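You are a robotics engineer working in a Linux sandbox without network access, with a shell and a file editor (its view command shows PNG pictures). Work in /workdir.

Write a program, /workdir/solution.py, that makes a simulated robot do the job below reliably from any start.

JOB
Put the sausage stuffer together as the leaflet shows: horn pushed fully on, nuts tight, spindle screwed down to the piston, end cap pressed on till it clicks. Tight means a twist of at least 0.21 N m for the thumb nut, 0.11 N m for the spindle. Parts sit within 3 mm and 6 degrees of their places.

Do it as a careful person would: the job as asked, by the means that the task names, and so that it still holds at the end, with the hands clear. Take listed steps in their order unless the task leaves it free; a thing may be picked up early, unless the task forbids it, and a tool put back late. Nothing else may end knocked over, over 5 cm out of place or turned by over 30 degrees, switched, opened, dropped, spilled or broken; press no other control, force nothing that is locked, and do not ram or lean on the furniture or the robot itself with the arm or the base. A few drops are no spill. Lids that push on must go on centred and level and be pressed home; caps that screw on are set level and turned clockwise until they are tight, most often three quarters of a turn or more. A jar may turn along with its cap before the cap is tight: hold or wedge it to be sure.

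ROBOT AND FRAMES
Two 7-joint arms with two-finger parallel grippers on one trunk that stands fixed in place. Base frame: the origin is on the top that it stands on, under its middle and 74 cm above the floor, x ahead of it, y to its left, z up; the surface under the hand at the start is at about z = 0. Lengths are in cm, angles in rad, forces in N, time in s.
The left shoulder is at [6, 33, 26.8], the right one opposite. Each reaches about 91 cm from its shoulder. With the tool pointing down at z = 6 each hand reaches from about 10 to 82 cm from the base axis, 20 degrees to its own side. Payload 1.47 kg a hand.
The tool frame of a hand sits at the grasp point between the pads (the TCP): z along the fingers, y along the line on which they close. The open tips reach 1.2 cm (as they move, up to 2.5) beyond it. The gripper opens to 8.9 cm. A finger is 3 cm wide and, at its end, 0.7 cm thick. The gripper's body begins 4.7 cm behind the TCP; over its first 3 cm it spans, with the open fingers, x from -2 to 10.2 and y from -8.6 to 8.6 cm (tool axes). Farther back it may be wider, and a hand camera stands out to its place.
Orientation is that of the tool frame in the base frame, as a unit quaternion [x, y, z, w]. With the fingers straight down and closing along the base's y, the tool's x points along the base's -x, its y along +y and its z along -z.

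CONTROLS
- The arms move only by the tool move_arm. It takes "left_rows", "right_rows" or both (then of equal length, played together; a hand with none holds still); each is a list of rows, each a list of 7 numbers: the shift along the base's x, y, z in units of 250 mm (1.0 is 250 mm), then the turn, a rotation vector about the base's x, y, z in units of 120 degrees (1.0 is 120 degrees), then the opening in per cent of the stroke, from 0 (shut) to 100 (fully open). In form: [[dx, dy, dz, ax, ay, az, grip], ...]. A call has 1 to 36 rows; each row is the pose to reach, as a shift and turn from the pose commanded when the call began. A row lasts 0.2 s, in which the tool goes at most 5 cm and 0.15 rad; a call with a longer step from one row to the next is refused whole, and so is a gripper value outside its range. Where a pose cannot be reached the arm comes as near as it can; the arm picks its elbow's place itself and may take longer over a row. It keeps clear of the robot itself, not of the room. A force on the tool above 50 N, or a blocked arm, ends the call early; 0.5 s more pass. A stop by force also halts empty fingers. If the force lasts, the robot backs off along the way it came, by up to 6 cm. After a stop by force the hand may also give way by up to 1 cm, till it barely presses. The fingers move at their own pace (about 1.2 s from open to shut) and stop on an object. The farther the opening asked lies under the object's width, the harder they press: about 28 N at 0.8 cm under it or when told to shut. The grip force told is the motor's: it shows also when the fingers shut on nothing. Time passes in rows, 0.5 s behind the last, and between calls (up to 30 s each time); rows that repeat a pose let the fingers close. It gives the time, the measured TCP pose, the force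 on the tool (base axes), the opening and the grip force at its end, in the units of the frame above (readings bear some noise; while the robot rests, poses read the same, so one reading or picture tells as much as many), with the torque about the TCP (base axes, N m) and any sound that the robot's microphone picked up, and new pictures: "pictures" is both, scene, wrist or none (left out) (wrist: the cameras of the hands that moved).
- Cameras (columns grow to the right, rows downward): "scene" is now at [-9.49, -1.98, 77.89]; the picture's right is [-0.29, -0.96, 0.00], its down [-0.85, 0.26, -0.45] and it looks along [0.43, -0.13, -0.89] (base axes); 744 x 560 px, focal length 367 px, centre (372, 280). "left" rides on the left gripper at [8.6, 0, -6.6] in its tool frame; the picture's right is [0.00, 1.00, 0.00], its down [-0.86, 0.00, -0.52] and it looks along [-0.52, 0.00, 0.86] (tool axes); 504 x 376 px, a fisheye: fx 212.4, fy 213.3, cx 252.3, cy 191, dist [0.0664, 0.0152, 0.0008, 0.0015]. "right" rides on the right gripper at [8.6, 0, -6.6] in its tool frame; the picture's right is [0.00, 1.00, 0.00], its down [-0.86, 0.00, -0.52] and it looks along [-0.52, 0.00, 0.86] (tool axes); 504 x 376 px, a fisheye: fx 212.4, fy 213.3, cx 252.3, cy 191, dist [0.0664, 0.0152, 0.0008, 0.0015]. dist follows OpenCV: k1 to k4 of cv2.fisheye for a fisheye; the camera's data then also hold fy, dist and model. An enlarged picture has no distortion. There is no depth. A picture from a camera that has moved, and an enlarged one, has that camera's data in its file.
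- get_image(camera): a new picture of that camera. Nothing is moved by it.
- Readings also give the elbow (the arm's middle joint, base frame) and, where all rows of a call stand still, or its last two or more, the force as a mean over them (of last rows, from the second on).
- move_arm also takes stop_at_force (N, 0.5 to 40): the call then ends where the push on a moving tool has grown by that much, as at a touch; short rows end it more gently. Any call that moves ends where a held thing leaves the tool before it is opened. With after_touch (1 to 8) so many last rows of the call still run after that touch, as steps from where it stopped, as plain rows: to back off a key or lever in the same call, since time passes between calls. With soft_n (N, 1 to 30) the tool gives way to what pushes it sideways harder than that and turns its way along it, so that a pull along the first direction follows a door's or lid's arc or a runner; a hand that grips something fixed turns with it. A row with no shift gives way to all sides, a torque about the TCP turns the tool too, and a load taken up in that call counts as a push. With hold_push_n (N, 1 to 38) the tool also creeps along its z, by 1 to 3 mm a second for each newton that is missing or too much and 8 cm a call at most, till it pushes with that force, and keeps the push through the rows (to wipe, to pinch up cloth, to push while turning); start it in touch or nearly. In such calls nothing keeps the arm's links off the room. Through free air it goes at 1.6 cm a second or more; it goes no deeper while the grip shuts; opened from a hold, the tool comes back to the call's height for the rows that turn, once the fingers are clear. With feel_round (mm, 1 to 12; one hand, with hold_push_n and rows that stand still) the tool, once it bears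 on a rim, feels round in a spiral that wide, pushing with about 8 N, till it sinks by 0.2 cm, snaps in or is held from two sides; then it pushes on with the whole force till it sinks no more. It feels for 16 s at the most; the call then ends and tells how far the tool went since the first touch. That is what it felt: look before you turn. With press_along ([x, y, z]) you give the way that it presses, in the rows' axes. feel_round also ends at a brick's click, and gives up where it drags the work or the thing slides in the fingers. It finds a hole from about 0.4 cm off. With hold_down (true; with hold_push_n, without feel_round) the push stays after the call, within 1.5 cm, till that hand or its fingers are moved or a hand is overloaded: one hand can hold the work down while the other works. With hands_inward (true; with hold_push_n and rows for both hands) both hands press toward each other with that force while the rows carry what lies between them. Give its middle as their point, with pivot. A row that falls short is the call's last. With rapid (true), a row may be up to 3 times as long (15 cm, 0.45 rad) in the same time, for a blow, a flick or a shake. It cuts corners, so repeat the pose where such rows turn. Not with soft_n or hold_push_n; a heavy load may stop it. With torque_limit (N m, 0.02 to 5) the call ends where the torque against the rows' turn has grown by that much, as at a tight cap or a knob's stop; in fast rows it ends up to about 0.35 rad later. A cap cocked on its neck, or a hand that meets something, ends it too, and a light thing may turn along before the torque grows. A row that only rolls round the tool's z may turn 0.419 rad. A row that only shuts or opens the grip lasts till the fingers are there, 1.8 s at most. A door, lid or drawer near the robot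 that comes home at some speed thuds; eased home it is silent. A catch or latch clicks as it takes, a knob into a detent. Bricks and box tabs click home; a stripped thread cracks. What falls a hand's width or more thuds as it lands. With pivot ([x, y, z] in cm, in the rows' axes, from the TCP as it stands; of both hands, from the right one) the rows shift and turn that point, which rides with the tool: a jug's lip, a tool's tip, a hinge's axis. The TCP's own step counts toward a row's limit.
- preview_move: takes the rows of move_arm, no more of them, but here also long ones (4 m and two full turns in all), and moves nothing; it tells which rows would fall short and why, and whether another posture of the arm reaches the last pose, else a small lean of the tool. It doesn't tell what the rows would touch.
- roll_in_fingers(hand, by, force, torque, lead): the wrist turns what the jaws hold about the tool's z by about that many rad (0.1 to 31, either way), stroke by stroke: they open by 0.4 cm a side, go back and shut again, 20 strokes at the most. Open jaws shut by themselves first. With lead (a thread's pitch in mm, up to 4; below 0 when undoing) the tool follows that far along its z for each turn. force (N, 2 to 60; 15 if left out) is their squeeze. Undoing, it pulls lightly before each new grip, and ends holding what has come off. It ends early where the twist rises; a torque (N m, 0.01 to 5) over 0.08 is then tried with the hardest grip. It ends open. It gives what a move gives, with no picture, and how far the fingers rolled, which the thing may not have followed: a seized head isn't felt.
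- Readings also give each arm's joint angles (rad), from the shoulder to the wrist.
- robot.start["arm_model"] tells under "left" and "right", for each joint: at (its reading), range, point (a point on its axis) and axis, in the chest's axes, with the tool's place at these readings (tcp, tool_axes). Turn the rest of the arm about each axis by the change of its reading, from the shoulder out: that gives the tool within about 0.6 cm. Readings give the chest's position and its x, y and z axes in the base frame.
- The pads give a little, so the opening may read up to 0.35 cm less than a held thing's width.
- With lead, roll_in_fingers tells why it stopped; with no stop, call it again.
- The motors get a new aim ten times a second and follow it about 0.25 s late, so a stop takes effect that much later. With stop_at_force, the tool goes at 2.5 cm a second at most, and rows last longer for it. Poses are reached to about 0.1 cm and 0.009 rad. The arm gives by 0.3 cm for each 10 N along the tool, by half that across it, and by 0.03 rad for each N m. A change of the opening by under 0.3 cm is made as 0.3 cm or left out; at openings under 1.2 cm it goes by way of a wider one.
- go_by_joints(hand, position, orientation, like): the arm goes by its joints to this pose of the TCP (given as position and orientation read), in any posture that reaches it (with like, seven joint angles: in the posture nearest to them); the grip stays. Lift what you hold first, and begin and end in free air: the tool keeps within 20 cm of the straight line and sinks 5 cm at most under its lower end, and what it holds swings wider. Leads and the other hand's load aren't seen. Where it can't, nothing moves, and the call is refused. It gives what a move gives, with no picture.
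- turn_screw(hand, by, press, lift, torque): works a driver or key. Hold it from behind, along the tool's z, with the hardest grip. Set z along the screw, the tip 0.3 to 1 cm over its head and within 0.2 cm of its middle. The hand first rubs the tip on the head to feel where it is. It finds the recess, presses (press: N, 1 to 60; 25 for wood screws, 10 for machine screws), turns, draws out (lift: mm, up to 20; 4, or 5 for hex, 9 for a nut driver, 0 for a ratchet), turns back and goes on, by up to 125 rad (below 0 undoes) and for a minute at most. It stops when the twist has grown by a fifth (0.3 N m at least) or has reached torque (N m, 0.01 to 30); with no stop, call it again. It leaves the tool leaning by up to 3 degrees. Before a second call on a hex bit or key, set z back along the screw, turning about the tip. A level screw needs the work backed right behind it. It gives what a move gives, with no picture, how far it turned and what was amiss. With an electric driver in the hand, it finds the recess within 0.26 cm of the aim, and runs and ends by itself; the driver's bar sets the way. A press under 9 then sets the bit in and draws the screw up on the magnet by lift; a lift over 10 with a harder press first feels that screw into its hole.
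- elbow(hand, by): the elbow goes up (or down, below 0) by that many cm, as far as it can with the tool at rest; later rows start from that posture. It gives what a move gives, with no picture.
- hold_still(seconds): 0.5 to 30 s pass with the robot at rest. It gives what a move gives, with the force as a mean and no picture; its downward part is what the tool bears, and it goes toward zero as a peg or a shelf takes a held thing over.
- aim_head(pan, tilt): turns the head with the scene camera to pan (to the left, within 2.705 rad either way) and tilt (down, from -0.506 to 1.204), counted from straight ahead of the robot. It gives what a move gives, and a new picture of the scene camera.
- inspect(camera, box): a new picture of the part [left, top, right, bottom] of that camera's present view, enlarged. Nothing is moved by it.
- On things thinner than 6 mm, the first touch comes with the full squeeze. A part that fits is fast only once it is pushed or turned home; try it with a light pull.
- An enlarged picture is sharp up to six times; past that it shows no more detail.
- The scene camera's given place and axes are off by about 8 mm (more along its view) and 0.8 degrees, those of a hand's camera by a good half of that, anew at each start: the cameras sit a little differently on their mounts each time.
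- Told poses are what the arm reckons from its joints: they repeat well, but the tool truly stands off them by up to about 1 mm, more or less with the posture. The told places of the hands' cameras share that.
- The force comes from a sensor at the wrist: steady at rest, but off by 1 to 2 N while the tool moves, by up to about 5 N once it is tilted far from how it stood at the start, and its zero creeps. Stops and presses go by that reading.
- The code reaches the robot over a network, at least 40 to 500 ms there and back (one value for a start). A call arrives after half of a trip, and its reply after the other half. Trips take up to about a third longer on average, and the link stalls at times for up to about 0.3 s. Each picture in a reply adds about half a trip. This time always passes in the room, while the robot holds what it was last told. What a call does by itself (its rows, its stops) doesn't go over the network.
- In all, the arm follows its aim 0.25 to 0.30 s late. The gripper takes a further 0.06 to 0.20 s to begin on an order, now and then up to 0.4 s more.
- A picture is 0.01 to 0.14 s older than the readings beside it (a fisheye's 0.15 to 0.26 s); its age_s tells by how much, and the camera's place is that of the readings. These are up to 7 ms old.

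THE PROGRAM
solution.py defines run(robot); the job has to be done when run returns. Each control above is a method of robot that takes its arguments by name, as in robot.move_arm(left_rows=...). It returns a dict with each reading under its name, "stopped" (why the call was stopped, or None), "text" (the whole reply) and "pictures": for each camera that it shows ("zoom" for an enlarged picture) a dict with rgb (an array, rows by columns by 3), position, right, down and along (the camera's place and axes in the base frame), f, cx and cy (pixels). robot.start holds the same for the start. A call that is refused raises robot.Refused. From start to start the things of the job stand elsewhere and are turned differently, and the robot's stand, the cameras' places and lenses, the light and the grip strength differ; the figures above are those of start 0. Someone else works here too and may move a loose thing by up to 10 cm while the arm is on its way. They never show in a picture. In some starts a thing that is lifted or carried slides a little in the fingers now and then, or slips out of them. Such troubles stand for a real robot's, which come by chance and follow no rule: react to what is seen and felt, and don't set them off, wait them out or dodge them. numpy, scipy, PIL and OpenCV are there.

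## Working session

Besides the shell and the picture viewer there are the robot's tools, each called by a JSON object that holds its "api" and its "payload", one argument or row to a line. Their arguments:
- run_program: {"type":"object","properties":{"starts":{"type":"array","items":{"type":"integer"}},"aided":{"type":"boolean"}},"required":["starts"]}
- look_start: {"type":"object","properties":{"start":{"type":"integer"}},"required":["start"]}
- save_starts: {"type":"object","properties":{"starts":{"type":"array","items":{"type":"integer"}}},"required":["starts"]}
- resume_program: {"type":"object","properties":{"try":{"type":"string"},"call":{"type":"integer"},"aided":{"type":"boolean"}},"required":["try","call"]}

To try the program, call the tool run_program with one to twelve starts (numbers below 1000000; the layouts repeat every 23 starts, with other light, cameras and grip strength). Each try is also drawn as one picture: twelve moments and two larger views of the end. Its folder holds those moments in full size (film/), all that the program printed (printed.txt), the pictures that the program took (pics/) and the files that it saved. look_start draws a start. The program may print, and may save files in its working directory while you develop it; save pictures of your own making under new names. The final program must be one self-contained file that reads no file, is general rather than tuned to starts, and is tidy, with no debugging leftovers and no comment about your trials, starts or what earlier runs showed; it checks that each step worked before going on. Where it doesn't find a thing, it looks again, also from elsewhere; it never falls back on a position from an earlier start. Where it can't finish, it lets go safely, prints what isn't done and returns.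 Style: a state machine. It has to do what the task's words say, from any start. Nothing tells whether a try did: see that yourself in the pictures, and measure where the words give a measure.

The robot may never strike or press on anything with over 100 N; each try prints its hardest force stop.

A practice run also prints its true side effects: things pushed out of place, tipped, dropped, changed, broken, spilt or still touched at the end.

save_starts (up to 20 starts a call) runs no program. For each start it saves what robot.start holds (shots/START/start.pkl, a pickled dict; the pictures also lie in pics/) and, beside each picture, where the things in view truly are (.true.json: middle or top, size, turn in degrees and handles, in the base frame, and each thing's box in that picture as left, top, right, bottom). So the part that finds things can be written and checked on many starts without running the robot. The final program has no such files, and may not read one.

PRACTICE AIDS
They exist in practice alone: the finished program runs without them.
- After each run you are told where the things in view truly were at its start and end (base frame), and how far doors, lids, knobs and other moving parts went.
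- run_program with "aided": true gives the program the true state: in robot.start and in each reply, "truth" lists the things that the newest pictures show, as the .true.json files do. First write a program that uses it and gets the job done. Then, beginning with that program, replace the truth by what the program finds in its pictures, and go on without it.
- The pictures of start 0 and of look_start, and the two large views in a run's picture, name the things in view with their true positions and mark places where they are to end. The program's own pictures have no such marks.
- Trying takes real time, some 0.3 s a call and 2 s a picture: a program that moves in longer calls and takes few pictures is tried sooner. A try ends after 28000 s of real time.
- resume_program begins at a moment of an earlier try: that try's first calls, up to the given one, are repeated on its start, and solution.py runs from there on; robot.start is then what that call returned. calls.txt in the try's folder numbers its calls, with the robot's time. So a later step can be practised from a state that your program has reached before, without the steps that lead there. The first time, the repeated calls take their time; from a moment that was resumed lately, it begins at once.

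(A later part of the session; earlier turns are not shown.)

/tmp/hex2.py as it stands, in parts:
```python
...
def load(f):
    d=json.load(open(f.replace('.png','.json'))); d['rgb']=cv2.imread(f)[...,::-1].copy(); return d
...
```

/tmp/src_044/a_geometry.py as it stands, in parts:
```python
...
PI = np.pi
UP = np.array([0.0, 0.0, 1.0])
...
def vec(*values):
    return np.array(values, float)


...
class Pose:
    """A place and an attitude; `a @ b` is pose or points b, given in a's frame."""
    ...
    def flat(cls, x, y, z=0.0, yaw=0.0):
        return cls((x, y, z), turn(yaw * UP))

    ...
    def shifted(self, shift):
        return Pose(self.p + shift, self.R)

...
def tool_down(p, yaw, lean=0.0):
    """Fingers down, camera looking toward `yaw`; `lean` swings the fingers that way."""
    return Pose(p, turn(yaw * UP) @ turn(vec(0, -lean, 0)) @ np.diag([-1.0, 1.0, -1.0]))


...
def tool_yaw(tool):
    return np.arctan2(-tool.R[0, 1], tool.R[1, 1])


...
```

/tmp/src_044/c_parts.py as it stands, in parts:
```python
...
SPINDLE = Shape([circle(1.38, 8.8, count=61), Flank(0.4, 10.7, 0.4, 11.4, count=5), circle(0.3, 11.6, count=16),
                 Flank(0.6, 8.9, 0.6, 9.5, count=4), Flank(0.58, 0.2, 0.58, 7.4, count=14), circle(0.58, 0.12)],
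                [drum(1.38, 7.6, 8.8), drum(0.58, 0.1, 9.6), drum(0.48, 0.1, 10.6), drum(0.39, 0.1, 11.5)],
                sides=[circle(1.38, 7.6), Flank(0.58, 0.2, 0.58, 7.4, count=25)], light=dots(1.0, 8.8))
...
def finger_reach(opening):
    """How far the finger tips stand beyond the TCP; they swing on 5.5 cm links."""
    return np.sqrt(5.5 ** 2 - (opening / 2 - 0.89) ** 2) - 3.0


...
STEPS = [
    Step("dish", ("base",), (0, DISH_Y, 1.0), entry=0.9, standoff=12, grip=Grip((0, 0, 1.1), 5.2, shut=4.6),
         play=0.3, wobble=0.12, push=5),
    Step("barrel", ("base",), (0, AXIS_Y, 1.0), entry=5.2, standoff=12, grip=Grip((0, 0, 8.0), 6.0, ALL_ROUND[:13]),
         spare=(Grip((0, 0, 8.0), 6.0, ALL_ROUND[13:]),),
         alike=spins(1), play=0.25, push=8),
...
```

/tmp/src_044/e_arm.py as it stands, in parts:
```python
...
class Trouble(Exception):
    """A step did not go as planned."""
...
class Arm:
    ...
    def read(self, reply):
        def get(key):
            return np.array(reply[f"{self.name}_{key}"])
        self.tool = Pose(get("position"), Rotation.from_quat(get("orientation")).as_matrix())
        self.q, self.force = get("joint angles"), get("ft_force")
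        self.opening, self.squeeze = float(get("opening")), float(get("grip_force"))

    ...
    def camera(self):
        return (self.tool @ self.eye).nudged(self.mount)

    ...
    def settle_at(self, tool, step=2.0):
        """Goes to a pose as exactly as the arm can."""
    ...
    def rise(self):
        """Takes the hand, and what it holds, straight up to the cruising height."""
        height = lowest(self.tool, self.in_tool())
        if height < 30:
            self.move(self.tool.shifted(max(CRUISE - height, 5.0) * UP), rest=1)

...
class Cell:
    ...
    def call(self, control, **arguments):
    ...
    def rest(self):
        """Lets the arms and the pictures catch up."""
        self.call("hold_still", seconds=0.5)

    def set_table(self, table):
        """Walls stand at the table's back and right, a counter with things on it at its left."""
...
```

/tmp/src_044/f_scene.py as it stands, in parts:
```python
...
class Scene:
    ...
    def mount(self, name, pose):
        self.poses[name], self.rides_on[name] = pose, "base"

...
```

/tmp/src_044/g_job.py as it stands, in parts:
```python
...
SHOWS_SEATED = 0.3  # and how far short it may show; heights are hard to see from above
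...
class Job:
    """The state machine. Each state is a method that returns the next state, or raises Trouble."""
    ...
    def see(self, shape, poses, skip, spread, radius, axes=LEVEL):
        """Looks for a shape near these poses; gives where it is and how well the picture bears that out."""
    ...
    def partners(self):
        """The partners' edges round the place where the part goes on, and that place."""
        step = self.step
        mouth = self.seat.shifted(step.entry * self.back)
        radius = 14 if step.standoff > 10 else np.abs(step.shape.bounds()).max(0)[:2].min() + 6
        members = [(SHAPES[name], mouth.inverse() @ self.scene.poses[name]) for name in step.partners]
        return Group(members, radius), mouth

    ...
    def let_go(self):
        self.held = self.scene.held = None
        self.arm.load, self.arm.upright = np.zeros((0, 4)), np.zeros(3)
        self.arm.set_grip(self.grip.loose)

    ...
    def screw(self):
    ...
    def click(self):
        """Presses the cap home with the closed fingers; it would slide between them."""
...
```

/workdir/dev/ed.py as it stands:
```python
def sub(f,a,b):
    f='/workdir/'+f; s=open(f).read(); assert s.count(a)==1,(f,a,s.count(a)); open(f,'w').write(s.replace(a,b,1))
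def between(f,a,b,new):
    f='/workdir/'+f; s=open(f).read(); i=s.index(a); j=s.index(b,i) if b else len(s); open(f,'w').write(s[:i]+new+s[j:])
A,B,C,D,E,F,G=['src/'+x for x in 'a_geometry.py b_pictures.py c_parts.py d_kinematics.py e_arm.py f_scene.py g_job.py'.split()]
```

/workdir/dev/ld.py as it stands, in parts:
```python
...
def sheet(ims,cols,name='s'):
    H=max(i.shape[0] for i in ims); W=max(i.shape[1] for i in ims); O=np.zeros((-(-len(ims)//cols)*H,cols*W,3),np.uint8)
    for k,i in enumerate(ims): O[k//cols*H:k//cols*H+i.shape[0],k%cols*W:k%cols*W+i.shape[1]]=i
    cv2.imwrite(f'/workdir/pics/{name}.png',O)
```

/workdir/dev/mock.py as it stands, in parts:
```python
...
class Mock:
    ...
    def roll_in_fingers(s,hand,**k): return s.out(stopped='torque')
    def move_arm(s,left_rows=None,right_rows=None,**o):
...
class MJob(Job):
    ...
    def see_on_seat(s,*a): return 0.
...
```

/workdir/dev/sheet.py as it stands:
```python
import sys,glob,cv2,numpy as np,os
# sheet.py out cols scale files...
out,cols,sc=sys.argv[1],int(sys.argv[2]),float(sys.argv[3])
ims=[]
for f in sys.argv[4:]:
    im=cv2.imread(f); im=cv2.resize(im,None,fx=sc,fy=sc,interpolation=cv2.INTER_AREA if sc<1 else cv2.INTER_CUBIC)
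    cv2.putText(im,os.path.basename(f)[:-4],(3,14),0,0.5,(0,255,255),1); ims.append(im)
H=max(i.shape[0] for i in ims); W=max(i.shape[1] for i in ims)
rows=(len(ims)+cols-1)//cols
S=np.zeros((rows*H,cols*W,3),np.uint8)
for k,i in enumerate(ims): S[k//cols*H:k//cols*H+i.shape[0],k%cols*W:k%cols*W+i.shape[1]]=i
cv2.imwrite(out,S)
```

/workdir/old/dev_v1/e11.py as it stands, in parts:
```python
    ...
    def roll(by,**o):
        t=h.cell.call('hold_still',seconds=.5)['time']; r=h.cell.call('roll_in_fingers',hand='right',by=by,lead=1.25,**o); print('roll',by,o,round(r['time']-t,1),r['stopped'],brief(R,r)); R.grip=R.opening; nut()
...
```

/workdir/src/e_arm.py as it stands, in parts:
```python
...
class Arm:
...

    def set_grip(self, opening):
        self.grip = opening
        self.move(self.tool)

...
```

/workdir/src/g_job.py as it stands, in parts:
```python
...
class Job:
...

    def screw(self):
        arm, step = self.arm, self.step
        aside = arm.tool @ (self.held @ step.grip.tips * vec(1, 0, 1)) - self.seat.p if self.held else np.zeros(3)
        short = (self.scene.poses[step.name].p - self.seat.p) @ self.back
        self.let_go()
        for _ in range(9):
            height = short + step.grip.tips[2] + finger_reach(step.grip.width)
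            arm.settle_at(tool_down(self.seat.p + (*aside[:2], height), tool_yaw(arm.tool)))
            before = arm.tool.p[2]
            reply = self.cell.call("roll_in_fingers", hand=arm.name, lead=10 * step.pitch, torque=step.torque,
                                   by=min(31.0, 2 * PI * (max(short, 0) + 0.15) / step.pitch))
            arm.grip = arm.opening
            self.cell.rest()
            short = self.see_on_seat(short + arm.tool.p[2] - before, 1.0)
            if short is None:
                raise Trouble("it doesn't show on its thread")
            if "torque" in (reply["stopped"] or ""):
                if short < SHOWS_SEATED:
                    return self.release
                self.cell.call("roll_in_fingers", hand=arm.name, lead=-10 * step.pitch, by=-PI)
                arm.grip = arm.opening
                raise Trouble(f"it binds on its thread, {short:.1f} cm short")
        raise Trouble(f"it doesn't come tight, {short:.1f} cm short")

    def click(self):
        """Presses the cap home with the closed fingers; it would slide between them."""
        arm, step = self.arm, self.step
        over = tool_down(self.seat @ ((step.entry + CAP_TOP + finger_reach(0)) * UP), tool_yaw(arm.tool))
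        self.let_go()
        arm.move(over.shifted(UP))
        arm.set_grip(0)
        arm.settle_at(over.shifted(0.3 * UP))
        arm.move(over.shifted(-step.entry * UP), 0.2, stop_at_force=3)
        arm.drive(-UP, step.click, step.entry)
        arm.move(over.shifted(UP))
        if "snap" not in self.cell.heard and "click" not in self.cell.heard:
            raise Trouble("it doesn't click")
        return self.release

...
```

View /workdir/runs/044_start179/film.png

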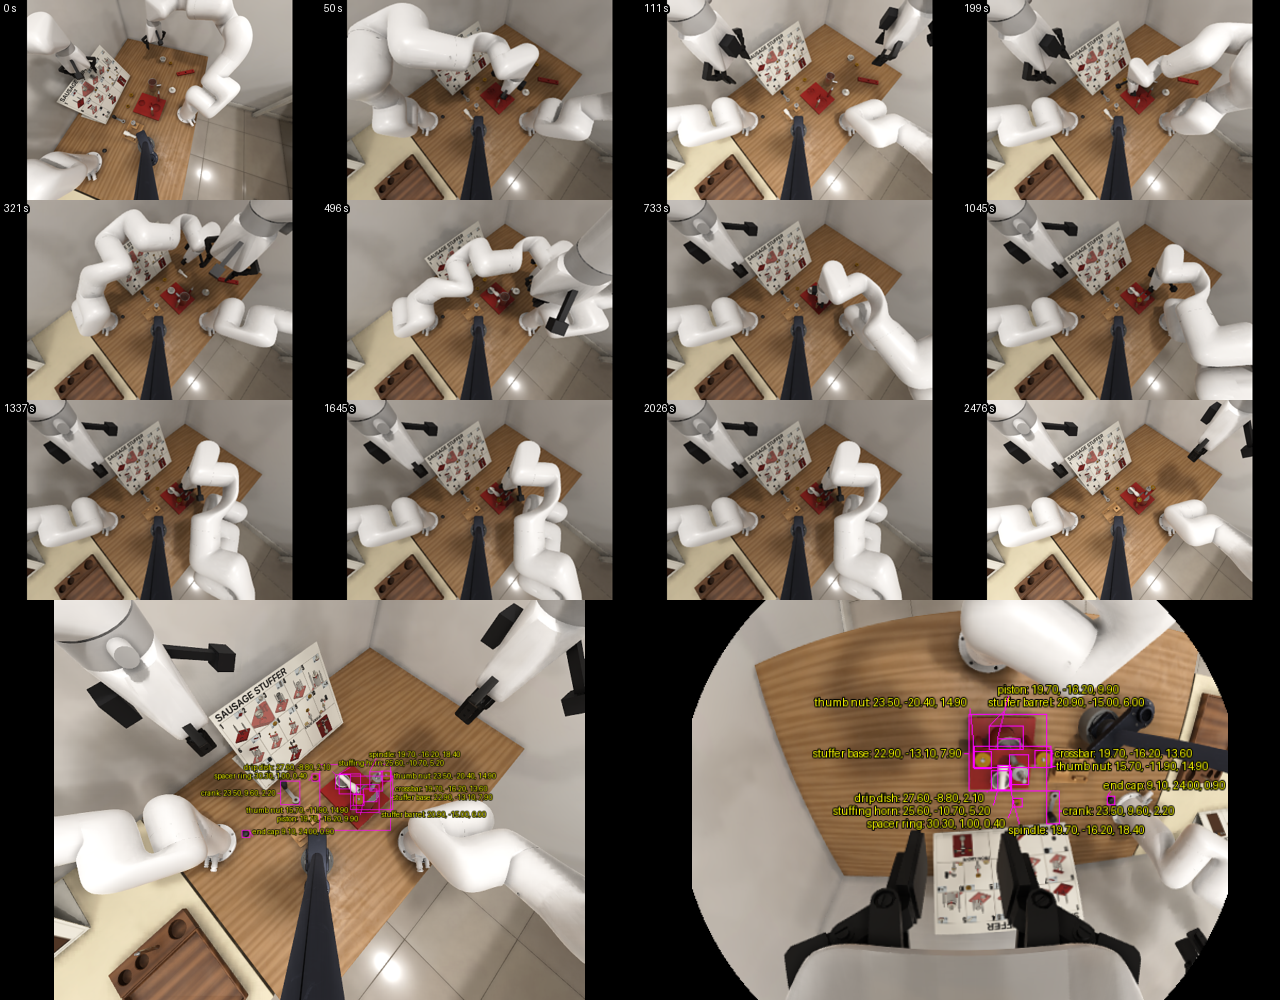

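```bash
cd /workdir && cat > solution.py <<'E'
def run(robot):
    s = robot.start
    print(s["text"])
    print({k: v for k, v in s.items() if k not in ("text", "pictures", "arm_model")})
    r = robot.get_image(camera="right")
    r = robot.roll_in_fingers(hand="right", lead=1.75, torque=0.22, by=15)
    print(r["text"])
E
```

```text
(no output)
```

{"api": "resume_program", "payload": {
  "try": "044_start179",
  "call": 435
}}

```text
start 179: the program ran to its end; ended at 1218 s after 2 calls; force stops 0; side effects: st spindle is still touched; picture: runs/045_start179/film.png
truly, at the start (base frame, cm): stuffer base middle [22.9, -13.1, 7.9], turned 133.0 degrees; drip dish middle [57.9, -42.1, 1.1], turned 81.0 degrees; stuffer barrel middle [34.8, -23.0, 5.0], turned -17.0 degrees; stuffing horn middle [10.2, 6.5, 2.7], turned -50.0 degrees; piston middle [27.2, -33.9, 2.1], turned -35.0 degrees; crossbar middle [37.0, -52.4, 0.6], turned -103.0 degrees; spacer ring middle [30.3, 1.0, 0.4], turned 7.0 degrees; crank middle [23.5, 9.6, 2.2], turned 40.0 degrees; thumb nut middle [51.4, -46.2, 0.7], turned 76.0 degrees; thumb nut middle [37.4, -4.4, 0.7], turned 106.0 degrees; spindle middle [14.3, 1.4, 6.6], turned -50.0 degrees; end cap middle [9.1, 24.0, 0.9], turned 174.0 degrees; leaflet middle [46.5, 11.1, 13.3], turned -44.0 degrees; parts rest middle [12.1, 4.1, 1.6], turned -50.0 degrees
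truly, at the end (base frame, cm): stuffer base middle [22.9, -13.1, 7.9], turned 133.0 degrees; drip dish middle [27.6, -8.9, 2.1], turned 154.0 degrees; stuffer barrel middle [20.9, -15.0, 6.0], turned 132.0 degrees; stuffing horn middle [25.6, -10.7, 5.2], turned 133.0 degrees; piston middle [19.7, -16.2, 9.9], turned -49.0 degrees; crossbar middle [19.7, -16.2, 13.6], turned -47.0 degrees; spacer ring middle [30.3, 1.0, 0.4], turned 7.0 degrees; crank middle [23.5, 9.6, 2.2], turned 40.0 degrees; thumb nut middle [23.5, -20.5, 14.9], turned 103.0 degrees; thumb nut middle [15.7, -11.9, 14.9], turned 101.0 degrees; spindle middle [19.7, -16.2, 18.4], turned -110.0 degrees; end cap middle [9.1, 24.0, 0.9], turned 174.0 degrees; parts rest middle [12.1, 4.1, 1.6], turned -50.0 degrees; leaflet middle [46.5, 11.1, 13.3], turned -44.0 degrees
_joint angles: [1.038, -0.899, 0.003, 2.0, 0.003, 2.002, 0.206]
left_elbow: [-4.02, 49.89, 49.2]
right_position: [19.79, -16.16, 21.8]
right_orientation: [-0.108, 0.994, -0.003, 0.001]
right_ft_force: [0.2, -0.4, -1.2]
right_mean force: [0.44, -0.29, -1.06]
right_moment: [-0.01, 0.02, -0.03]
right_opening: 2.73
right_grip_force: 28.6
right_joint angles: [-0.295, -1.449, 0.742, 2.709, 0.749, 1.766, 2.923]
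right_elbow: [-20.4, -21.31, 34.19]
chest position: [0.02, -0.0, 26.81]
chest axes: [[1.0, 0.0, 0.0], [0.0, 1.0, 0.0], [0.0, 0.0, 1.0]]
head pan, tilt: [0.0, 1.201]
fingers rolled: 0.0
strokes: 0
stopped: the wrist has no room to roll
{'stopped': 'the wrist has no room to roll', 'time': 1214.0, 'left_position': [13.94, 19.21, 47.19], 'left_orientation': [0.914, -0.406, 0.016, 0.011], 'left_ft_force': [-0.7, 0.3, -0.6], 'left_mean force': [-0.76, 0.28, -0.65], 'left_moment': [-0.05, -0.12, -0.05], 'left_opening': 2.69, 'left_grip_force': 0.2, 'left_joint angles': [1.038, -0.899, 0.003, 2.0, 0.003, 2.002, 0.206], 'left_elbow': [-4.02, 49.89, 49.2], 'right_position': [19.79, -16.16, 21.8], 'right_orientation': [-0.108, 0.994, -0.003, 0.001], 'right_ft_force': [0.2, -0.4, -1.2], 'right_mean force': [0.44, -0.29, -1.06], 'right_moment': [-0.01, 0.02, -0.03], 'right_opening': 2.73, 'right_grip_force': 28.6, 'right_joint angles': [-0.295, -1.449, 0.742, 2.709, 0.749, 1.766, 2.923], 'right_elbow': [-20.4, -21.31, 34.19], 'chest position': [0.02, -0.0, 26.81], 'chest axes': [[1.0, 0.0, 0.0], [0.0, 1.0, 0.0], [0.0, 0.0, 1.0]], 'head pan, tilt': [0.0, 1.201], 'fingers rolled': 0.0, 'strokes': 0}
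time: 1217.3
left_position: [13.94, 19.21, 47.19]
left_orientation: [0.914, -0.406, 0.016, 0.011]
left_ft_force: [-0.8, 0.2, -0.7]
left_mean force: [-0.78, 0.26, -0.65]
left_moment: [-0.03, -0.13, -0.05]
left_opening: 2.69
left_grip_force: 0.0
left_joint angles: [1.038, -0.899, 0.003, 2.0, 0.003, 2.002, 0.206]
left_elbow: [-4.02, 49.89, 49.2]
right_position: [19.79, -16.16, 21.8]
right_orientation: [-0.108, 0.994, -0.003, 0.001]
right_ft_force: [0.1, -0.4, -1.0]
right_mean force: [0.19, -0.35, -1.04]
right_moment: [0.0, 0.0, -0.01]
right_opening: 2.73
right_grip_force: 28.0
right_joint angles: [-0.295, -1.449, 0.742, 2.709, 0.749, 1.766, 2.923]
right_elbow: [-20.4, -21.31, 34.19]
chest position: [0.02, -0.0, 26.81]
chest axes: [[1.0, 0.0, 0.0], [0.0, 1.0, 0.0], [0.0, 0.0, 1.0]]
head pan, tilt: [0.0, 1.201]
fingers rolled: 0.0
strokes: 0
stopped: the wrist has no room to roll
```

```bash
cd /workdir && cp old/final_044.py solution.py; cat src/d_kinematics.py; cat dev/build.py
```

```text
# ---------------------------------------------------------------- kinematics

def gripper_balls(opening):
    """Spheres (x, y, z, radius) in the tool frame that fill out the gripper."""
    tip, half = finger_reach(opening), opening / 2
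    balls = []
    for side in (-1, 1):
        for x in (-1.15, 0, 1.15):
            balls.append((x, side * (half + 0.35), tip - 0.38, 0.38))
        for x in (-0.9, 0.9):
            balls += [(x, side * (half + 0.65), tip - up, 0.68) for up in (1.5, 2.5, 3.5)]
        balls += [(0, side * (half + 1.4), tip - 4.4, 1.3), (0, side * (half + 2.8), tip - 5.5, 1.0),
                  (0, side * (half + 4.0), tip - 6.5, 1.0), (0, side * (half + 3.4), tip - 7.8, 1.0),
                  (0, side * 3.2, -6.8, 2.2), (0, side * 2.3, -9.5, 3.1), (-4.3, side * 0.9, -9.0, 1.4)]
        balls += [(8.6, side * 1.0, z, 1.7) for z in (-6.4, -8.2)]
    balls += [(0, 0, -6.8, 2.2), (-4.0, 0, -11.0, 2.0), (5.5, 0, -10.8, 1.4), (0, 0, -13.0, 4.4)]
    return np.array(balls, float)


def lowest(tool, balls):
    return np.min((tool @ balls[:, :3])[:, 2] - balls[:, 3])


def gripper_screens(opening):
    """The fingers and the palm in the tool frame, as they hide things from the hand's camera."""
    tip, half = finger_reach(opening), opening / 2
    return [box((-2.2, 2.2), (-4.2, 4.2), (-12, -4.4))] + [
        box((-1.6, 1.6), sorted((side * half, side * (half + thick))), (tip - 9, tip - back))
        for side in (-1, 1) for thick, back in ((0.9, -0.1), (1.5, 0.8), (4.5, 3.8))]


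class Chain:
    """One arm's joints and a coarse model of its links. Postures come in rows of seven angles."""

    def __init__(self, model, chest, side):
        self.side = side
        self.zero = np.array(model["at"])
        self.low, self.high = np.array(model["range"]).T
        self.points = np.array(model["point"]) + chest
        self.axes = unit(np.array(model["axis"]))
        self.tcp = np.array(model["tcp"]) + chest
        self.tool = turn(turn_of(np.array(model["tool_axes"]).T))
        self.foot = self.points[0] * vec(1, 1, 0)

    def forward(self, q):
        """Joint points, joint axes, TCP and tool axes."""
        R = np.tile(np.eye(3), (len(q), 1, 1))
        t = np.zeros((len(q), 3))
        points, axes = [], []
        for i, (point, axis) in enumerate(zip(self.points, self.axes)):
            points.append(R @ point + t)
            axes.append(R @ axis)
            R = R @ turn((q[:, i] - self.zero[i])[:, None] * axis)
            t = points[-1] - R @ point
        return np.stack(points, 1), np.stack(axes, 1), R @ self.tcp + t, R @ self.tool

    def pose(self, q):
        _, _, p, R = self.forward(q[None])
        return Pose(p[0], R[0])

    def solve(self, q, p, R, rounds=14):
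        """Postures near q, with the same elbow swivel (joint 3), at these tool poses; and which of them exist."""
        q = np.array(q, float)
        free = [0, 1, 3, 4, 5, 6]
        for _ in range(rounds):
            points, axes, at, has = self.forward(q)
            error = np.concatenate([(p - at) / 30, turn_of(R @ has.transpose(0, 2, 1))], 1)
            J = np.concatenate([np.cross(axes, at[:, None] - points) / 30, axes], 2)[:, free]
            step = np.linalg.solve(J @ J.transpose(0, 2, 1) + 1e-4 * np.eye(6), J @ error[..., None])[..., 0]
            q[:, free] += step / np.maximum(1, np.abs(step).max(1, keepdims=True) / 0.5)
        return q, np.abs(error).max(1) < 2e-3

    def postures(self, p, R, swivel):
        """Elbow-up postures at tool poses, each with its elbow swivel; and which of them exist."""
        wrist = p - 25 * R[:, :, 2] - self.foot
        azimuth = self.side * np.arctan2(wrist[:, 1], wrist[:, 0])
        seeds = np.tile(vec(0, -0.2, 0, 2.2, 0, 1.0, 0), (len(p), 1))
        seeds[:, 0], seeds[:, 2] = azimuth - 0.8 * swivel, swivel
        seeds[:, 6] = azimuth - self.side * np.arctan2(-R[:, 0, 1], R[:, 1, 1]) + PI
        q, found = self.solve(seeds, p, R)
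        q[:, 6] = wrap(q[:, 6])
        return q, found

    def slack(self, q):
        """How far each posture is from its nearest joint stop."""
        return np.minimum(q - self.low, self.high - q).min(-1)

    def balls(self, q, in_tool):
        """Spheres of the trunk end, of the elbow and forearm, and of the hand: centres and radii of each group."""
        points, axes, p, R = self.forward(q)
        shoulder, upper, elbow, wrist, flange = (points[:, i] for i in (1, 2, 3, 4, 6))
        up, back = unit(upper - shoulder), -R[:, :, 2]
        fore = axes[:, 4] * np.sign(np.sum(axes[:, 4] * (wrist - elbow), 1))[:, None]
        hinge, bend, twist = (self.side * axes[:, i] for i in (1, 3, 5))
        corner = wrist - 34.2 * fore
        near = [(shoulder - drop * UP, 5.0) for drop in (25, 20.5, 16, 11, 6)]
        near += [(shoulder + out * hinge + rise * up, 4.9)
                 for out, rise in ((-1.5, 0), (4, 0), (9, 0), (9, 5.5), (9, 11), (4, 11.5), (-1, 12))]
        middle = [(shoulder + 18 * up, 4.8), (upper - 4 * up, 4.8), (wrist - 6 * fore - 5 * twist, 3.6)]
        middle += [(joint + out * bend, 4.4) for joint in (elbow, corner) for out in (1.5, -3.5, -8.3)]
        middle += [(wrist - behind * fore, 4.3) for behind in (28, 22, 17, 12)]
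        hand = [(wrist - 5 * twist, 4.0), (wrist, 4.2), (flange + 10 * back, 4.4), (flange + 4 * back, 4.2)]
        groups = [(np.stack([c for c, _ in group], 1), np.array([r for _, r in group]))
                  for group in (near, middle, hand)]
        carried = p[:, None] + in_tool[:, :3] @ R.transpose(0, 2, 1)
        groups[2] = np.concatenate([groups[2][0], carried], 1), np.r_[groups[2][1], in_tool[:, 3]]
        return groups


def gap_between(a, b):
    """Least gap between two groups of spheres, for each posture."""
    squares = (a[0] ** 2).sum(2)[:, :, None] + (b[0] ** 2).sum(2)[:, None] - 2 * a[0] @ b[0].transpose(0, 2, 1)
    return (np.sqrt(np.maximum(squares, 0)) - a[1][:, None] - b[1]).min((1, 2))


def joined(groups):
    return np.concatenate([c for c, _ in groups], 1), np.concatenate([r for _, r in groups])


def screened(eye, points, spheres):
    """For each posture, which points lie behind its spheres as seen from the eye."""
    centres, radii = spheres[0] - eye, spheres[1]
    rays, lengths = unit(points - eye), np.linalg.norm(points - eye, axis=1)
    behind = np.zeros((len(centres), len(points)), bool)
    for centre, radius in zip(centres.transpose(1, 0, 2), radii):
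        along = centre @ rays.T
        behind |= ((centre ** 2).sum(1)[:, None] - along ** 2 < radius ** 2) & (along > 0) & (along < lengths)
    return behind
"""python dev/build.py final | dev [aid] [resume=022_start4:123] [stop=cap:align] [x=dev/x1.py]"""
import sys,glob,ast,re
src=''.join(open(f).read() for f in sorted(glob.glob('/workdir/src/*.py')))
a=sys.argv[1:]; o=dict(x.split('=') for x in a if '=' in x)
if a[0]!='final':
    states=re.findall(r'    def (\w+)\(self\)',src.split('# ---- states')[1]); states=[s for s in states if re.search(rf'self\.{s}\b(?!\()',src)]
    r=o.get('resume','').split(':')
    src+=open('/workdir/dev/devlib.py').read()+f"\nAIDED={'aid' in a}; RESUME={(r[0],int(r[1])) if r[0] else None}; STOP={tuple(o['stop'].split(':')) if 'stop' in o else None}; STATES={states}\n"+open('/workdir/dev/wrap.py').read()
    if 'x' in o: src+=open('/workdir/'+o['x']).read()
ast.parse(src); open('/workdir/solution.py','w').write(src); print(len(src.split('\n')),'lines')
```

```bash
cd /workdir && python - <<'E'
import json,glob,os,numpy as np
fs=sorted(glob.glob('runs/044_start179/pics/*_zoom.json'),key=lambda s:int(os.path.basename(s).split('_')[0]))
for f in fs[-185:-150]:
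    d=json.load(open(f)); r=d['right']; print(os.path.basename(f)[:4], d['position'], round(np.degrees(np.arctan2(-r[0],r[1])),1), d['f'])
E
ls runs/045_start179 runs/045_start179/pics; head -20 runs/045_start179/printed.txt; ls dev
```

```text
346_ [9.37, -13.74, 28.47] -47.6 602.3
351_ [13.79, -9.72, 22.25] -47.1 460.5
355_ [13.79, -9.77, 27.23] -47.1 544.4
360_ [31.51, 1.6, 22.41] -45.2 1679.3
362_ [31.3, 1.79, 12.96] -44.7 1701.3
373_ [8.49, -7.14, 26.98] -32.9 1504.7
374_ [8.49, -7.14, 26.98] -32.9 1093.3
381_ [8.38, -7.09, 24.32] -32.9 1482.7
389_ [15.19, -20.51, 23.8] 86.7 1402.9
394_ [8.02, -15.79, 23.52] 26.8 1431.5
400_ [24.22, -12.98, 23.36] 172.4 1407.2
403_ [24.19, -12.97, 28.32] 172.3 1831.1
408_ [55.56, -53.67, 22.43] 120.0 1572.2
410_ [55.81, -53.76, 12.82] 120.0 1643.0
422_ [31.87, -22.97, 29.29] 162.6 1442.8
423_ [31.87, -22.97, 29.29] 162.6 1187.3
431_ [31.74, -23.02, 24.38] 162.2 1485.1
437_ [16.29, -24.97, 23.82] 31.8 1429.3
443_ [18.19, -27.2, 23.49] 51.3 1424.8
448_ [31.53, -16.96, 23.41] -156.7 1413.7
451_ [31.54, -16.97, 28.41] -156.7 1834.7
457_ [17.27, 9.6, 29.63] -110.2 1452.1
459_ [17.38, 9.59, 20.13] -110.2 1085.5
469_ [22.34, -7.64, 33.08] -107.4 656.0
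470_ [22.34, -7.64, 33.08] -107.4 743.8
475_ [22.37, -7.83, 29.07] -107.4 708.0
481_ [11.33, -18.07, 28.47] 12.4 613.2
487_ [11.34, -17.93, 28.42] 12.4 607.9
493_ [11.35, -18.03, 28.48] 12.7 607.9
499_ [11.39, -18.02, 28.54] 12.6 618.2
505_ [11.35, -18.03, 28.47] 12.9 613.2
511_ [11.39, -18.0, 28.5] 12.7 618.2
517_ [11.35, -18.05, 28.44] 13.1 607.9
523_ [11.38, -18.14, 28.42] 13.4 614.9
529_ [11.36, -18.18, 28.37] 13.6 609.9
runs/045_start179:
calls.txt
film
film.png
pics
printed.txt
solution.py

runs/045_start179/pics:
489_right.json
489_right.png
time: 1214.0
left_position: [13.94, 19.21, 47.19]
left_orientation: [0.914, -0.406, 0.016, 0.011]
left_ft_force: [-0.7, 0.3, -0.6]
left_mean force: [-0.76, 0.28, -0.65]
left_moment: [-0.05, -0.12, -0.05]
left_opening: 2.69
left_grip_force: 0.2
left_joint angles: [1.038, -0.899, 0.003, 2.0, 0.003, 2.002, 0.206]
left_elbow: [-4.02, 49.89, 49.2]
right_position: [19.79, -16.16, 21.8]
right_orientation: [-0.108, 0.994, -0.003, 0.001]
right_ft_force: [0.2, -0.4, -1.2]
right_mean force: [0.44, -0.29, -1.06]
right_moment: [-0.01, 0.02, -0.03]
right_opening: 2.73
right_grip_force: 28.6
right_joint angles: [-0.295, -1.449, 0.742, 2.709, 0.749, 1.766, 2.923]
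right_elbow: [-20.4, -21.31, 34.19]
chest position: [0.02, -0.0, 26.81]
__pycache__
build.py
devlib.py
ed.py
kin_test.py
ld.py
md.py
measure.py
mock.py
mockall.sh
mount4.pkl
pk.py
rs.py
sheet.py
show_axes.py
show_balls.py
t1.py
t10.py
t11.py
t12.py
t13.py
t14.py
t15.py
t16.py
t17.py
t18.py
t19.py
t2.py
t20.py
t21.py
t22.py
t23.py
t24.py
t25.py
t26.py
t27.py
t28.py
t3.py
t4.py
t5.py
t6.py
t7.py
t8.py
t9.py
truth.py
wrap.py
x1.py
x2.py
x3.py
x4.py
x5.py
x6.py
x7.py
```

```bash
cd /workdir && cat > solution.py <<'E'
import numpy as np
def short(r, *keys):
    print({k: r.get(k) for k in ("time", "stopped", "right_position", "right_joint angles", "right_opening", "right_moment", "fingers rolled", "strokes") + keys})
def run(robot):
    print(robot.start["arm_model"]["right"]["range"] if "arm_model" in robot.start else "no model")
    for sign in (1, -1):
        rows = [[0, 0, 0, 0, 0, sign * k * 0.2 / (2 * np.pi / 3), 48] for k in range(1, 31)]
        print(sign, robot.preview_move(right_rows=rows)["text"][:900])
    short(robot.move_arm(right_rows=[[0, 0, 0, 0, 0, 0, 48]]))
    short(robot.roll_in_fingers(hand="right", lead=1.75, torque=0.22, by=1.0))
    short(robot.move_arm(right_rows=[[0, 0, 0, 0, 0, 0, 48]]))
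    short(robot.move_arm(right_rows=[[0, 0, 0, 0, 0, k * 0.3 / (2 * np.pi / 3), 48] for k in range(1, 11)]))
    short(robot.roll_in_fingers(hand="right", lead=1.75, torque=0.22, by=4.0))
    short(robot.roll_in_fingers(hand="right", lead=1.75, torque=0.22, by=15.0))
E
```

```text
(no output)
```

{"api": "resume_program", "payload": {
  "try": "044_start179",
  "call": 435
}}

```text
start 179: the program ran to its end; ended at 1304 s after 8 calls; force stops 0; side effects: none; picture: runs/046_start179/film.png
truly, at the start (base frame, cm): stuffer base middle [22.9, -13.1, 7.9], turned 133.0 degrees; drip dish middle [57.9, -42.1, 1.1], turned 81.0 degrees; stuffer barrel middle [34.8, -23.0, 5.0], turned -17.0 degrees; stuffing horn middle [10.2, 6.5, 2.7], turned -50.0 degrees; piston middle [27.2, -33.9, 2.1], turned -35.0 degrees; crossbar middle [37.0, -52.4, 0.6], turned -103.0 degrees; spacer ring middle [30.3, 1.0, 0.4], turned 7.0 degrees; crank middle [23.5, 9.6, 2.2], turned 40.0 degrees; thumb nut middle [51.4, -46.2, 0.7], turned 76.0 degrees; thumb nut middle [37.4, -4.4, 0.7], turned 106.0 degrees; spindle middle [14.3, 1.4, 6.6], turned -50.0 degrees; end cap middle [9.1, 24.0, 0.9], turned 174.0 degrees; leaflet middle [46.5, 11.1, 13.3], turned -44.0 degrees; parts rest middle [12.1, 4.1, 1.6], turned -50.0 degrees
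truly, at the end (base frame, cm): stuffer base middle [22.9, -13.1, 7.9], turned 133.0 degrees; drip dish middle [27.6, -8.9, 2.1], turned 154.0 degrees; stuffer barrel middle [20.9, -15.0, 6.0], turned 132.0 degrees; stuffing horn middle [25.6, -10.7, 5.1], turned 133.0 degrees; piston middle [19.7, -16.2, 9.9], turned -49.0 degrees; crossbar middle [19.7, -16.2, 13.6], turned -47.0 degrees; spacer ring middle [30.3, 1.0, 0.4], turned 7.0 degrees; crank middle [23.5, 9.6, 2.2], turned 40.0 degrees; thumb nut middle [23.5, -20.5, 14.9], turned 103.0 degrees; thumb nut middle [15.7, -11.9, 14.9], turned 101.0 degrees; spindle middle [19.7, -16.2, 18.0], turned -47.0 degrees; end cap middle [9.1, 24.0, 0.9], turned 174.0 degrees; parts rest middle [12.1, 4.1, 1.6], turned -50.0 degrees; leaflet middle [46.5, 11.1, 13.3], turned -44.0 degrees
[[-3.05433, 3.05433], [-2.02458, 2.05949], [-3.05433, 3.05433], [-0.05236, 3.15905], [-3.05433, 3.05433], [-1.65806, 3.10669], [-3.05433, 3.05433]]
1 every row is in reach
-1 right hand would fall short: row 3, 4, 5, 6, 7, 8, 9, 10, 11, 12, 13, 14, 15, 16, 17, 18 (row 3: the arm would meet the robot's body; short by 0.0 cm and 0.175 rad; another posture of the arm reaches the last pose)
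{'time': 1216.7, 'stopped': None, 'right_position': [19.81, -16.11, 21.83], 'right_joint angles': [-0.295, -1.447, 0.744, 2.707, 0.749, 1.766, 2.923], 'right_opening': 4.25, 'right_moment': [-0.02, 0.07, 0.0], 'fingers rolled': None, 'strokes': None}
{'time': 1219.8, 'stopped': 'the wrist has no room to roll', 'right_position': [19.81, -16.15, 21.84], 'right_joint angles': [-0.295, -1.447, 0.742, 2.709, 0.749, 1.766, 2.923], 'right_opening': 2.73, 'right_moment': [0.0, 0.09, -0.02], 'fingers rolled': 0.0, 'strokes': 0}
{'time': 1221.5, 'stopped': None, 'right_position': [19.81, -16.15, 21.83], 'right_joint angles': [-0.295, -1.447, 0.742, 2.709, 0.749, 1.766, 2.923], 'right_opening': 4.25, 'right_moment': [0.02, 0.07, 0.0], 'fingers rolled': None, 'strokes': None}
{'time': 1224.7, 'stopped': None, 'right_position': [19.82, -16.16, 21.83], 'right_joint angles': [0.593, -0.984, 0.225, 2.789, 0.201, 1.33, 0.59], 'right_opening': 4.25, 'right_moment': [0.06, 0.12, 0.0], 'fingers rolled': None, 'strokes': None}
{'time': 1243.9, 'stopped': None, 'right_position': [19.68, -16.19, 21.68], 'right_joint angles': [0.347, -1.056, 0.414, 2.782, 0.372, 1.389, 1.251], 'right_opening': 4.17, 'right_moment': [0.06, 0.11, 0.01], 'fingers rolled': 3.997, 'strokes': 3}
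{'time': 1304.2, 'stopped': 'the twist at the wrist rose to the torque asked for', 'right_position': [19.68, -16.19, 21.26], 'right_joint angles': [0.216, -1.117, 0.506, 2.787, 0.471, 1.429, 1.482], 'right_opening': 4.17, 'right_moment': [0.08, 0.09, 0.0], 'fingers rolled': 13.073, 'strokes': 6}
```

```bash
cd /workdir && cp solution.py /tmp/probe1.py && cp old/final_044.py solution.py && cat runs/046_start179/printed.txt | cut -c1-1000
```

```text
[[-3.05433, 3.05433], [-2.02458, 2.05949], [-3.05433, 3.05433], [-0.05236, 3.15905], [-3.05433, 3.05433], [-1.65806, 3.10669], [-3.05433, 3.05433]]
1 every row is in reach
-1 right hand would fall short: row 3, 4, 5, 6, 7, 8, 9, 10, 11, 12, 13, 14, 15, 16, 17, 18 (row 3: the arm would meet the robot's body; short by 0.0 cm and 0.175 rad; another posture of the arm reaches the last pose)
{'time': 1216.7, 'stopped': None, 'right_position': [19.81, -16.11, 21.83], 'right_joint angles': [-0.295, -1.447, 0.744, 2.707, 0.749, 1.766, 2.923], 'right_opening': 4.25, 'right_moment': [-0.02, 0.07, 0.0], 'fingers rolled': None, 'strokes': None}
{'time': 1219.8, 'stopped': 'the wrist has no room to roll', 'right_position': [19.81, -16.15, 21.84], 'right_joint angles': [-0.295, -1.447, 0.742, 2.709, 0.749, 1.766, 2.923], 'right_opening': 2.73, 'right_moment': [0.0, 0.09, -0.02], 'fingers rolled': 0.0, 'strokes': 0}
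{'time': 1221.5, 'stopped': None, 'right_position': [19.81, -16.15, 21.83], 'right_joint angles': [-0.295, -1.447, 0.742, 2.709, 0.749, 1.766, 2.923], 'right_opening': 4.25, 'right_moment': [0.02, 0.07, 0.0], 'fingers rolled': None, 'strokes': None}
{'time': 1224.7, 'stopped': None, 'right_position': [19.82, -16.16, 21.83], 'right_joint angles': [0.593, -0.984, 0.225, 2.789, 0.201, 1.33, 0.59], 'right_opening': 4.25, 'right_moment': [0.06, 0.12, 0.0], 'fingers rolled': None, 'strokes': None}
{'time': 1243.9, 'stopped': None, 'right_position': [19.68, -16.19, 21.68], 'right_joint angles': [0.347, -1.056, 0.414, 2.782, 0.372, 1.389, 1.251], 'right_opening': 4.17, 'right_moment': [0.06, 0.11, 0.01], 'fingers rolled': 3.997, 'strokes': 3}
{'time': 1304.2, 'stopped': 'the twist at the wrist rose to the torque asked for', 'right_position': [19.68, -16.19, 21.26], 'right_joint angles': [0.216, -1.117, 0.506, 2.787, 0.471, 1.429, 1.482], 'right_opening': 4.17, 'right_moment': [0.08, 0.09, 0.0], 'fingers rolled': 13.073, 'strokes': 6}
```

```bash
cd /workdir && python - <<'E'
exec(open('/workdir/dev/ed.py').read())
sub(E,'''    def set_grip(self, opening):
''','''    def roll(self, **options):
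        """Turns what lies between the open fingers, and leaves them open. Tells why it stopped, if it did."""
        stopped = self.cell.call("roll_in_fingers", hand=self.name, **options)["stopped"]
        if self.squeeze > 5:
            self.set_grip(self.grip)
        self.grip = self.opening
        return stopped or ""

    def set_grip(self, opening):
''')
between(G,'    def screw(self):','    def click(self):','''    def screw(self):
        """Turns the part down its thread until it is tight. A wrist that runs out of room is rolled back first."""
        arm, step = self.arm, self.step
        aside = arm.tool @ (self.held @ step.grip.tips * vec(1, 0, 1)) - self.seat.p if self.held else np.zeros(3)
        short, stopped = (self.scene.poses[step.name].p - self.seat.p) @ self.back, ""
        self.let_go()
        for _ in range(9):
            height = short + step.grip.tips[2] + finger_reach(step.grip.width)
            yaw = tool_yaw(arm.tool) + (2.0 if stopped else 0.0)
            arm.settle_at(tool_down(self.seat.p + (*aside[:2], height), yaw))
            before = arm.tool.p[2]
            stopped = arm.roll(lead=10 * step.pitch, torque=step.torque,
                               by=min(31.0, 2 * PI * (max(short, 0) + 0.15) / step.pitch))
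            self.cell.rest()
            short = self.see_on_seat(short + arm.tool.p[2] - before, 1.0)
            if short is None:
                raise Trouble("it doesn't show on its thread")
            if "torque" in stopped:
                if short < SHOWS_SEATED:
                    return self.release
                arm.roll(lead=-10 * step.pitch, by=-PI)
                raise Trouble(f"it binds on its thread, {short:.1f} cm short")
        raise Trouble(f"it doesn't come tight, {short:.1f} cm short: {stopped}")

''')
E
grep -h "roll_in_fingers" runs/040_start1*/log.txt | sed 's/[0-9.]\+/N/g' | cut -c1-200 | sort | uniq -c | sort -rn | head; grep -h -o "stopped[^,}]*" runs/0[34]*/log.txt | sed 's/[0-9.]\+/N/g' | sort | uniq -c | sort -rn | head -20; grep -n "roll" dev/mock.py
```

```text
      4    #N roll_in_fingers right lead=N torque=N by=N ->  [N -N N] F [-N, -N, N] M [N, -N, N] open N N
      3    #N roll_in_fingers right lead=N torque=N by=N ->  [N -N N] F [-N, N, N] M [-N, -N, N] open N N
      3    #N roll_in_fingers right lead=N torque=N by=N ->  [ N -N  N] F [-N, N, N] M [N, -N, N] open N N
      3    #N roll_in_fingers right lead=N torque=N by=N ->  [ N -N  N] F [-N, -N, -N] M [N, -N, N] open N N
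      2    #N roll_in_fingers right lead=N torque=N by=N ->  [N N N] F [N, N, N] M [-N, N, N] open N N
      2    #N roll_in_fingers right lead=N torque=N by=N ->  [N -N N] F [N, N, N] M [-N, N, N] open N N
      2    #N roll_in_fingers right lead=N torque=N by=N ->  [N -N N] F [-N, -N, -N] M [N, -N, N] open N N
      2    #N roll_in_fingers right lead=N torque=N by=N ->  [ N -N  N] F [-N, -N, N] M [N, -N, N] open N N
      2    #N roll_in_fingers right lead=N torque=N by=N ->  [ N -N   N] F [-N, N, N] M [-N, -N, N] open N N
      2    #N roll_in_fingers left lead=N torque=N by=N ->  [ N -N  N] F [-N, N, -N] M [-N, -N, -N] open N N
      6 stopped in row N (right hand): the force on the tool changed by as much as was asked; the commanded pose now lies on the row's line
      3 stopped in row N (right hand): the held thing left the tool; the commanded pose is now the measured one
      3 stopped (left hand): the held thing left the tool; the commanded pose is now the measured one
      2 stopped in row N (left hand): the held thing left the tool; the commanded pose is now the measured one
      2 stopped (right hand): the held thing left the tool; the commanded pose is now the measured one
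      2 stopped (left hand): the held thing left the tool [N -N N] F [-N
      1 stopped in row N (left hand): the force on the tool changed by as much as was asked; the commanded pose now lies on the row's line
      1 stopped (right hand): the held thing left the tool [N -N   N] F [N
      1 stopped (right hand): the held thing left the tool [ N -N   N] F [N
      1 stopped (left hand): the held thing left the tool [ N -N  N] F [N
18:    def roll_in_fingers(s,hand,**k): return s.out(stopped='torque')
```

```bash
cd /workdir && python - <<'E'
import json,glob,os,numpy as np
fs=sorted(glob.glob('runs/044_start182/pics/*_zoom.json'),key=lambda s:int(os.path.basename(s).split('_')[0]))
for f in fs[-36:]:
    d=json.load(open(f)); r=d['right']; print(os.path.basename(f)[:4], d['position'], round(np.degrees(np.arctan2(-r[0],r[1])),1), d['f'])
os.system('python dev/sheet.py pics/s.png 5 0.5 '+' '.join(f.replace('.json','.png') for f in fs[-31:-11]))
E
```

```text
473_ [27.25, -10.65, 33.11] 31.3 704.7
479_ [27.25, -10.66, 29.08] 31.2 637.2
485_ [27.1, -1.79, 28.54] -29.5 533.0
492_ [27.2, -1.92, 28.26] -29.3 542.4
498_ [41.44, -11.48, 28.02] 141.8 546.3
501_ [41.4, -11.48, 33.04] 141.8 1038.6
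502_ [41.4, -11.49, 33.03] 141.8 1880.1
509_ [50.39, 12.06, 22.37] 165.1 1494.9
511_ [50.17, 12.14, 13.01] 165.1 1649.0
520_ [50.23, 12.09, 22.39] 165.1 1494.9
521_ [50.23, 12.1, 22.39] 165.1 1494.9
527_ [47.0, 13.82, 32.73] -179.8 421.2
534_ [43.4, 2.51, 22.43] 104.8 1502.3
536_ [43.5, 2.64, 12.83] 105.3 1670.1
545_ [37.27, -14.45, 36.95] 108.6 1524.9
546_ [37.28, -14.45, 36.96] 108.6 1743.5
559_ [37.48, -14.32, 30.92] 108.1 1553.4
565_ [37.3, -14.13, 37.44] 108.1 1548.2
566_ [37.3, -14.13, 37.44] 108.1 1802.1
579_ [37.37, -14.12, 31.12] 108.1 1550.8
585_ [37.28, -13.79, 36.59] 108.6 1548.2
586_ [37.28, -13.79, 36.59] 108.6 1714.1
607_ [37.15, -13.55, 30.83] 108.1 1553.4
610_ [37.11, -13.56, 35.83] 108.1 1880.1
615_ [45.3, 27.38, 22.34] -175.2 840.4
617_ [45.21, 27.54, 12.79] -174.8 725.4
626_ [37.59, 2.61, 34.79] -86.7 619.9
627_ [37.59, 2.61, 34.8] -86.7 1392.2
634_ [34.12, 2.42, 31.16] -86.3 619.9
637_ [34.06, 2.36, 35.86] -86.2 762.4
643_ [40.21, 14.79, 22.47] -90.1 1545.6
645_ [40.16, 14.8, 13.0] -90.1 1784.5
653_ [34.09, 2.46, 36.63] -86.3 1625.5
654_ [34.09, 2.46, 36.63] -86.3 788.8
672_ [34.15, 2.44, 32.43] -86.3 1625.5
709_ [34.05, 2.55, 40.52] -86.2 1880.1
```

View /workdir/pics/s.png

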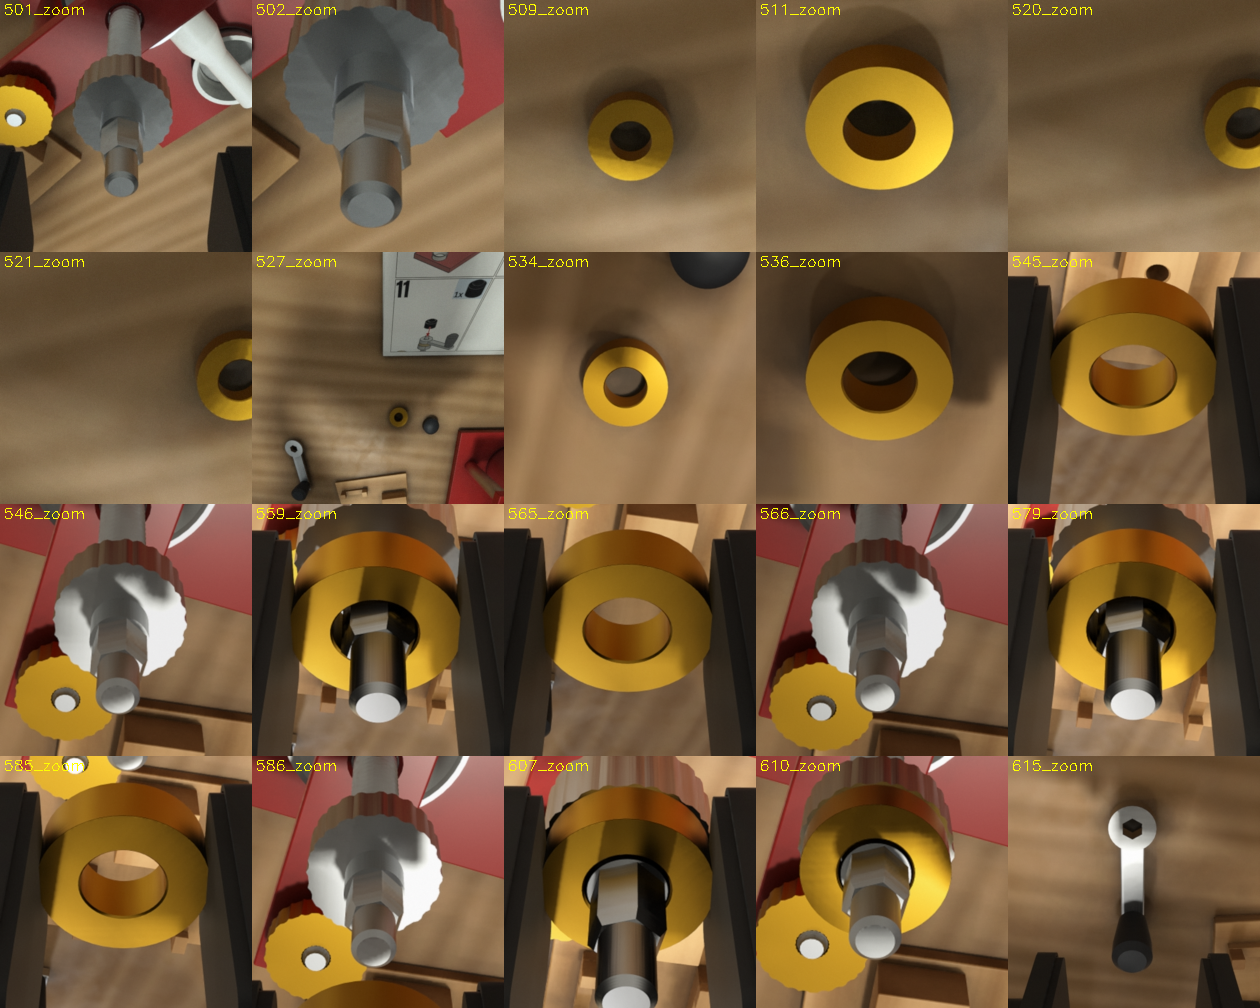

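```bash
cd /workdir && cat > dev/x8.py <<'E'


def run(robot):
    job = Job(robot)
    cell, scene = job.cell, job.scene
    cell.set_table(Pose.flat(25, -10, 0, 0.8))
    base = Pose.flat(22.9, -13.1, 0, np.radians(133))
    scene.poses = {"base": base}
    scene.lost = {}
    job.arm = arm = cell.arms["right"]
    for step in STEPS[:7]:
        scene.mount(step.name, scene.poses[step.partners[0]] @ Pose(step.seat))
    job.todo = [STEPS[7]]
    job.grip = STEPS[7].grip
    job.seat = scene.poses["crossbar"] @ Pose(STEPS[7].seat)
    job.seat = job.seat.shifted((arm.tool.p - job.seat.p) * vec(1, 1, 0))
    scene.poses["spindle"] = job.seat.shifted(0.42 * UP)
    cell.rest()
    want = scene.poses["spindle"]
    for _ in range(2):
        found, support = max((job.see(SPINDLE, [want.shifted(dz * UP)], ["spindle"], (0.5, 0.5, 0.3, 0, 0, 0), 1.0) for dz in (-0.4, 0, 0.4)), key=lambda r: r[1])
        arm.mount[:3] += (want.p - found.p) @ arm.camera.R
        print("mount", arm.mount, support)
    job.engaged = True
    plain = cell.call

    def call(control, **k):
        r = plain(control, **k)
        if control in ("roll_in_fingers", "move_arm"):
            print(control, r["stopped"], r["right_position"], r["right_joint angles"], r["right_opening"], r["right_grip_force"], r.get("fingers rolled"))
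        return r
    cell.call = call
    state = job.screw()
    print(state.__name__)
    arm.rise()
E
cat src/*.py dev/x8.py > solution.py
```

```text
(no output)
```

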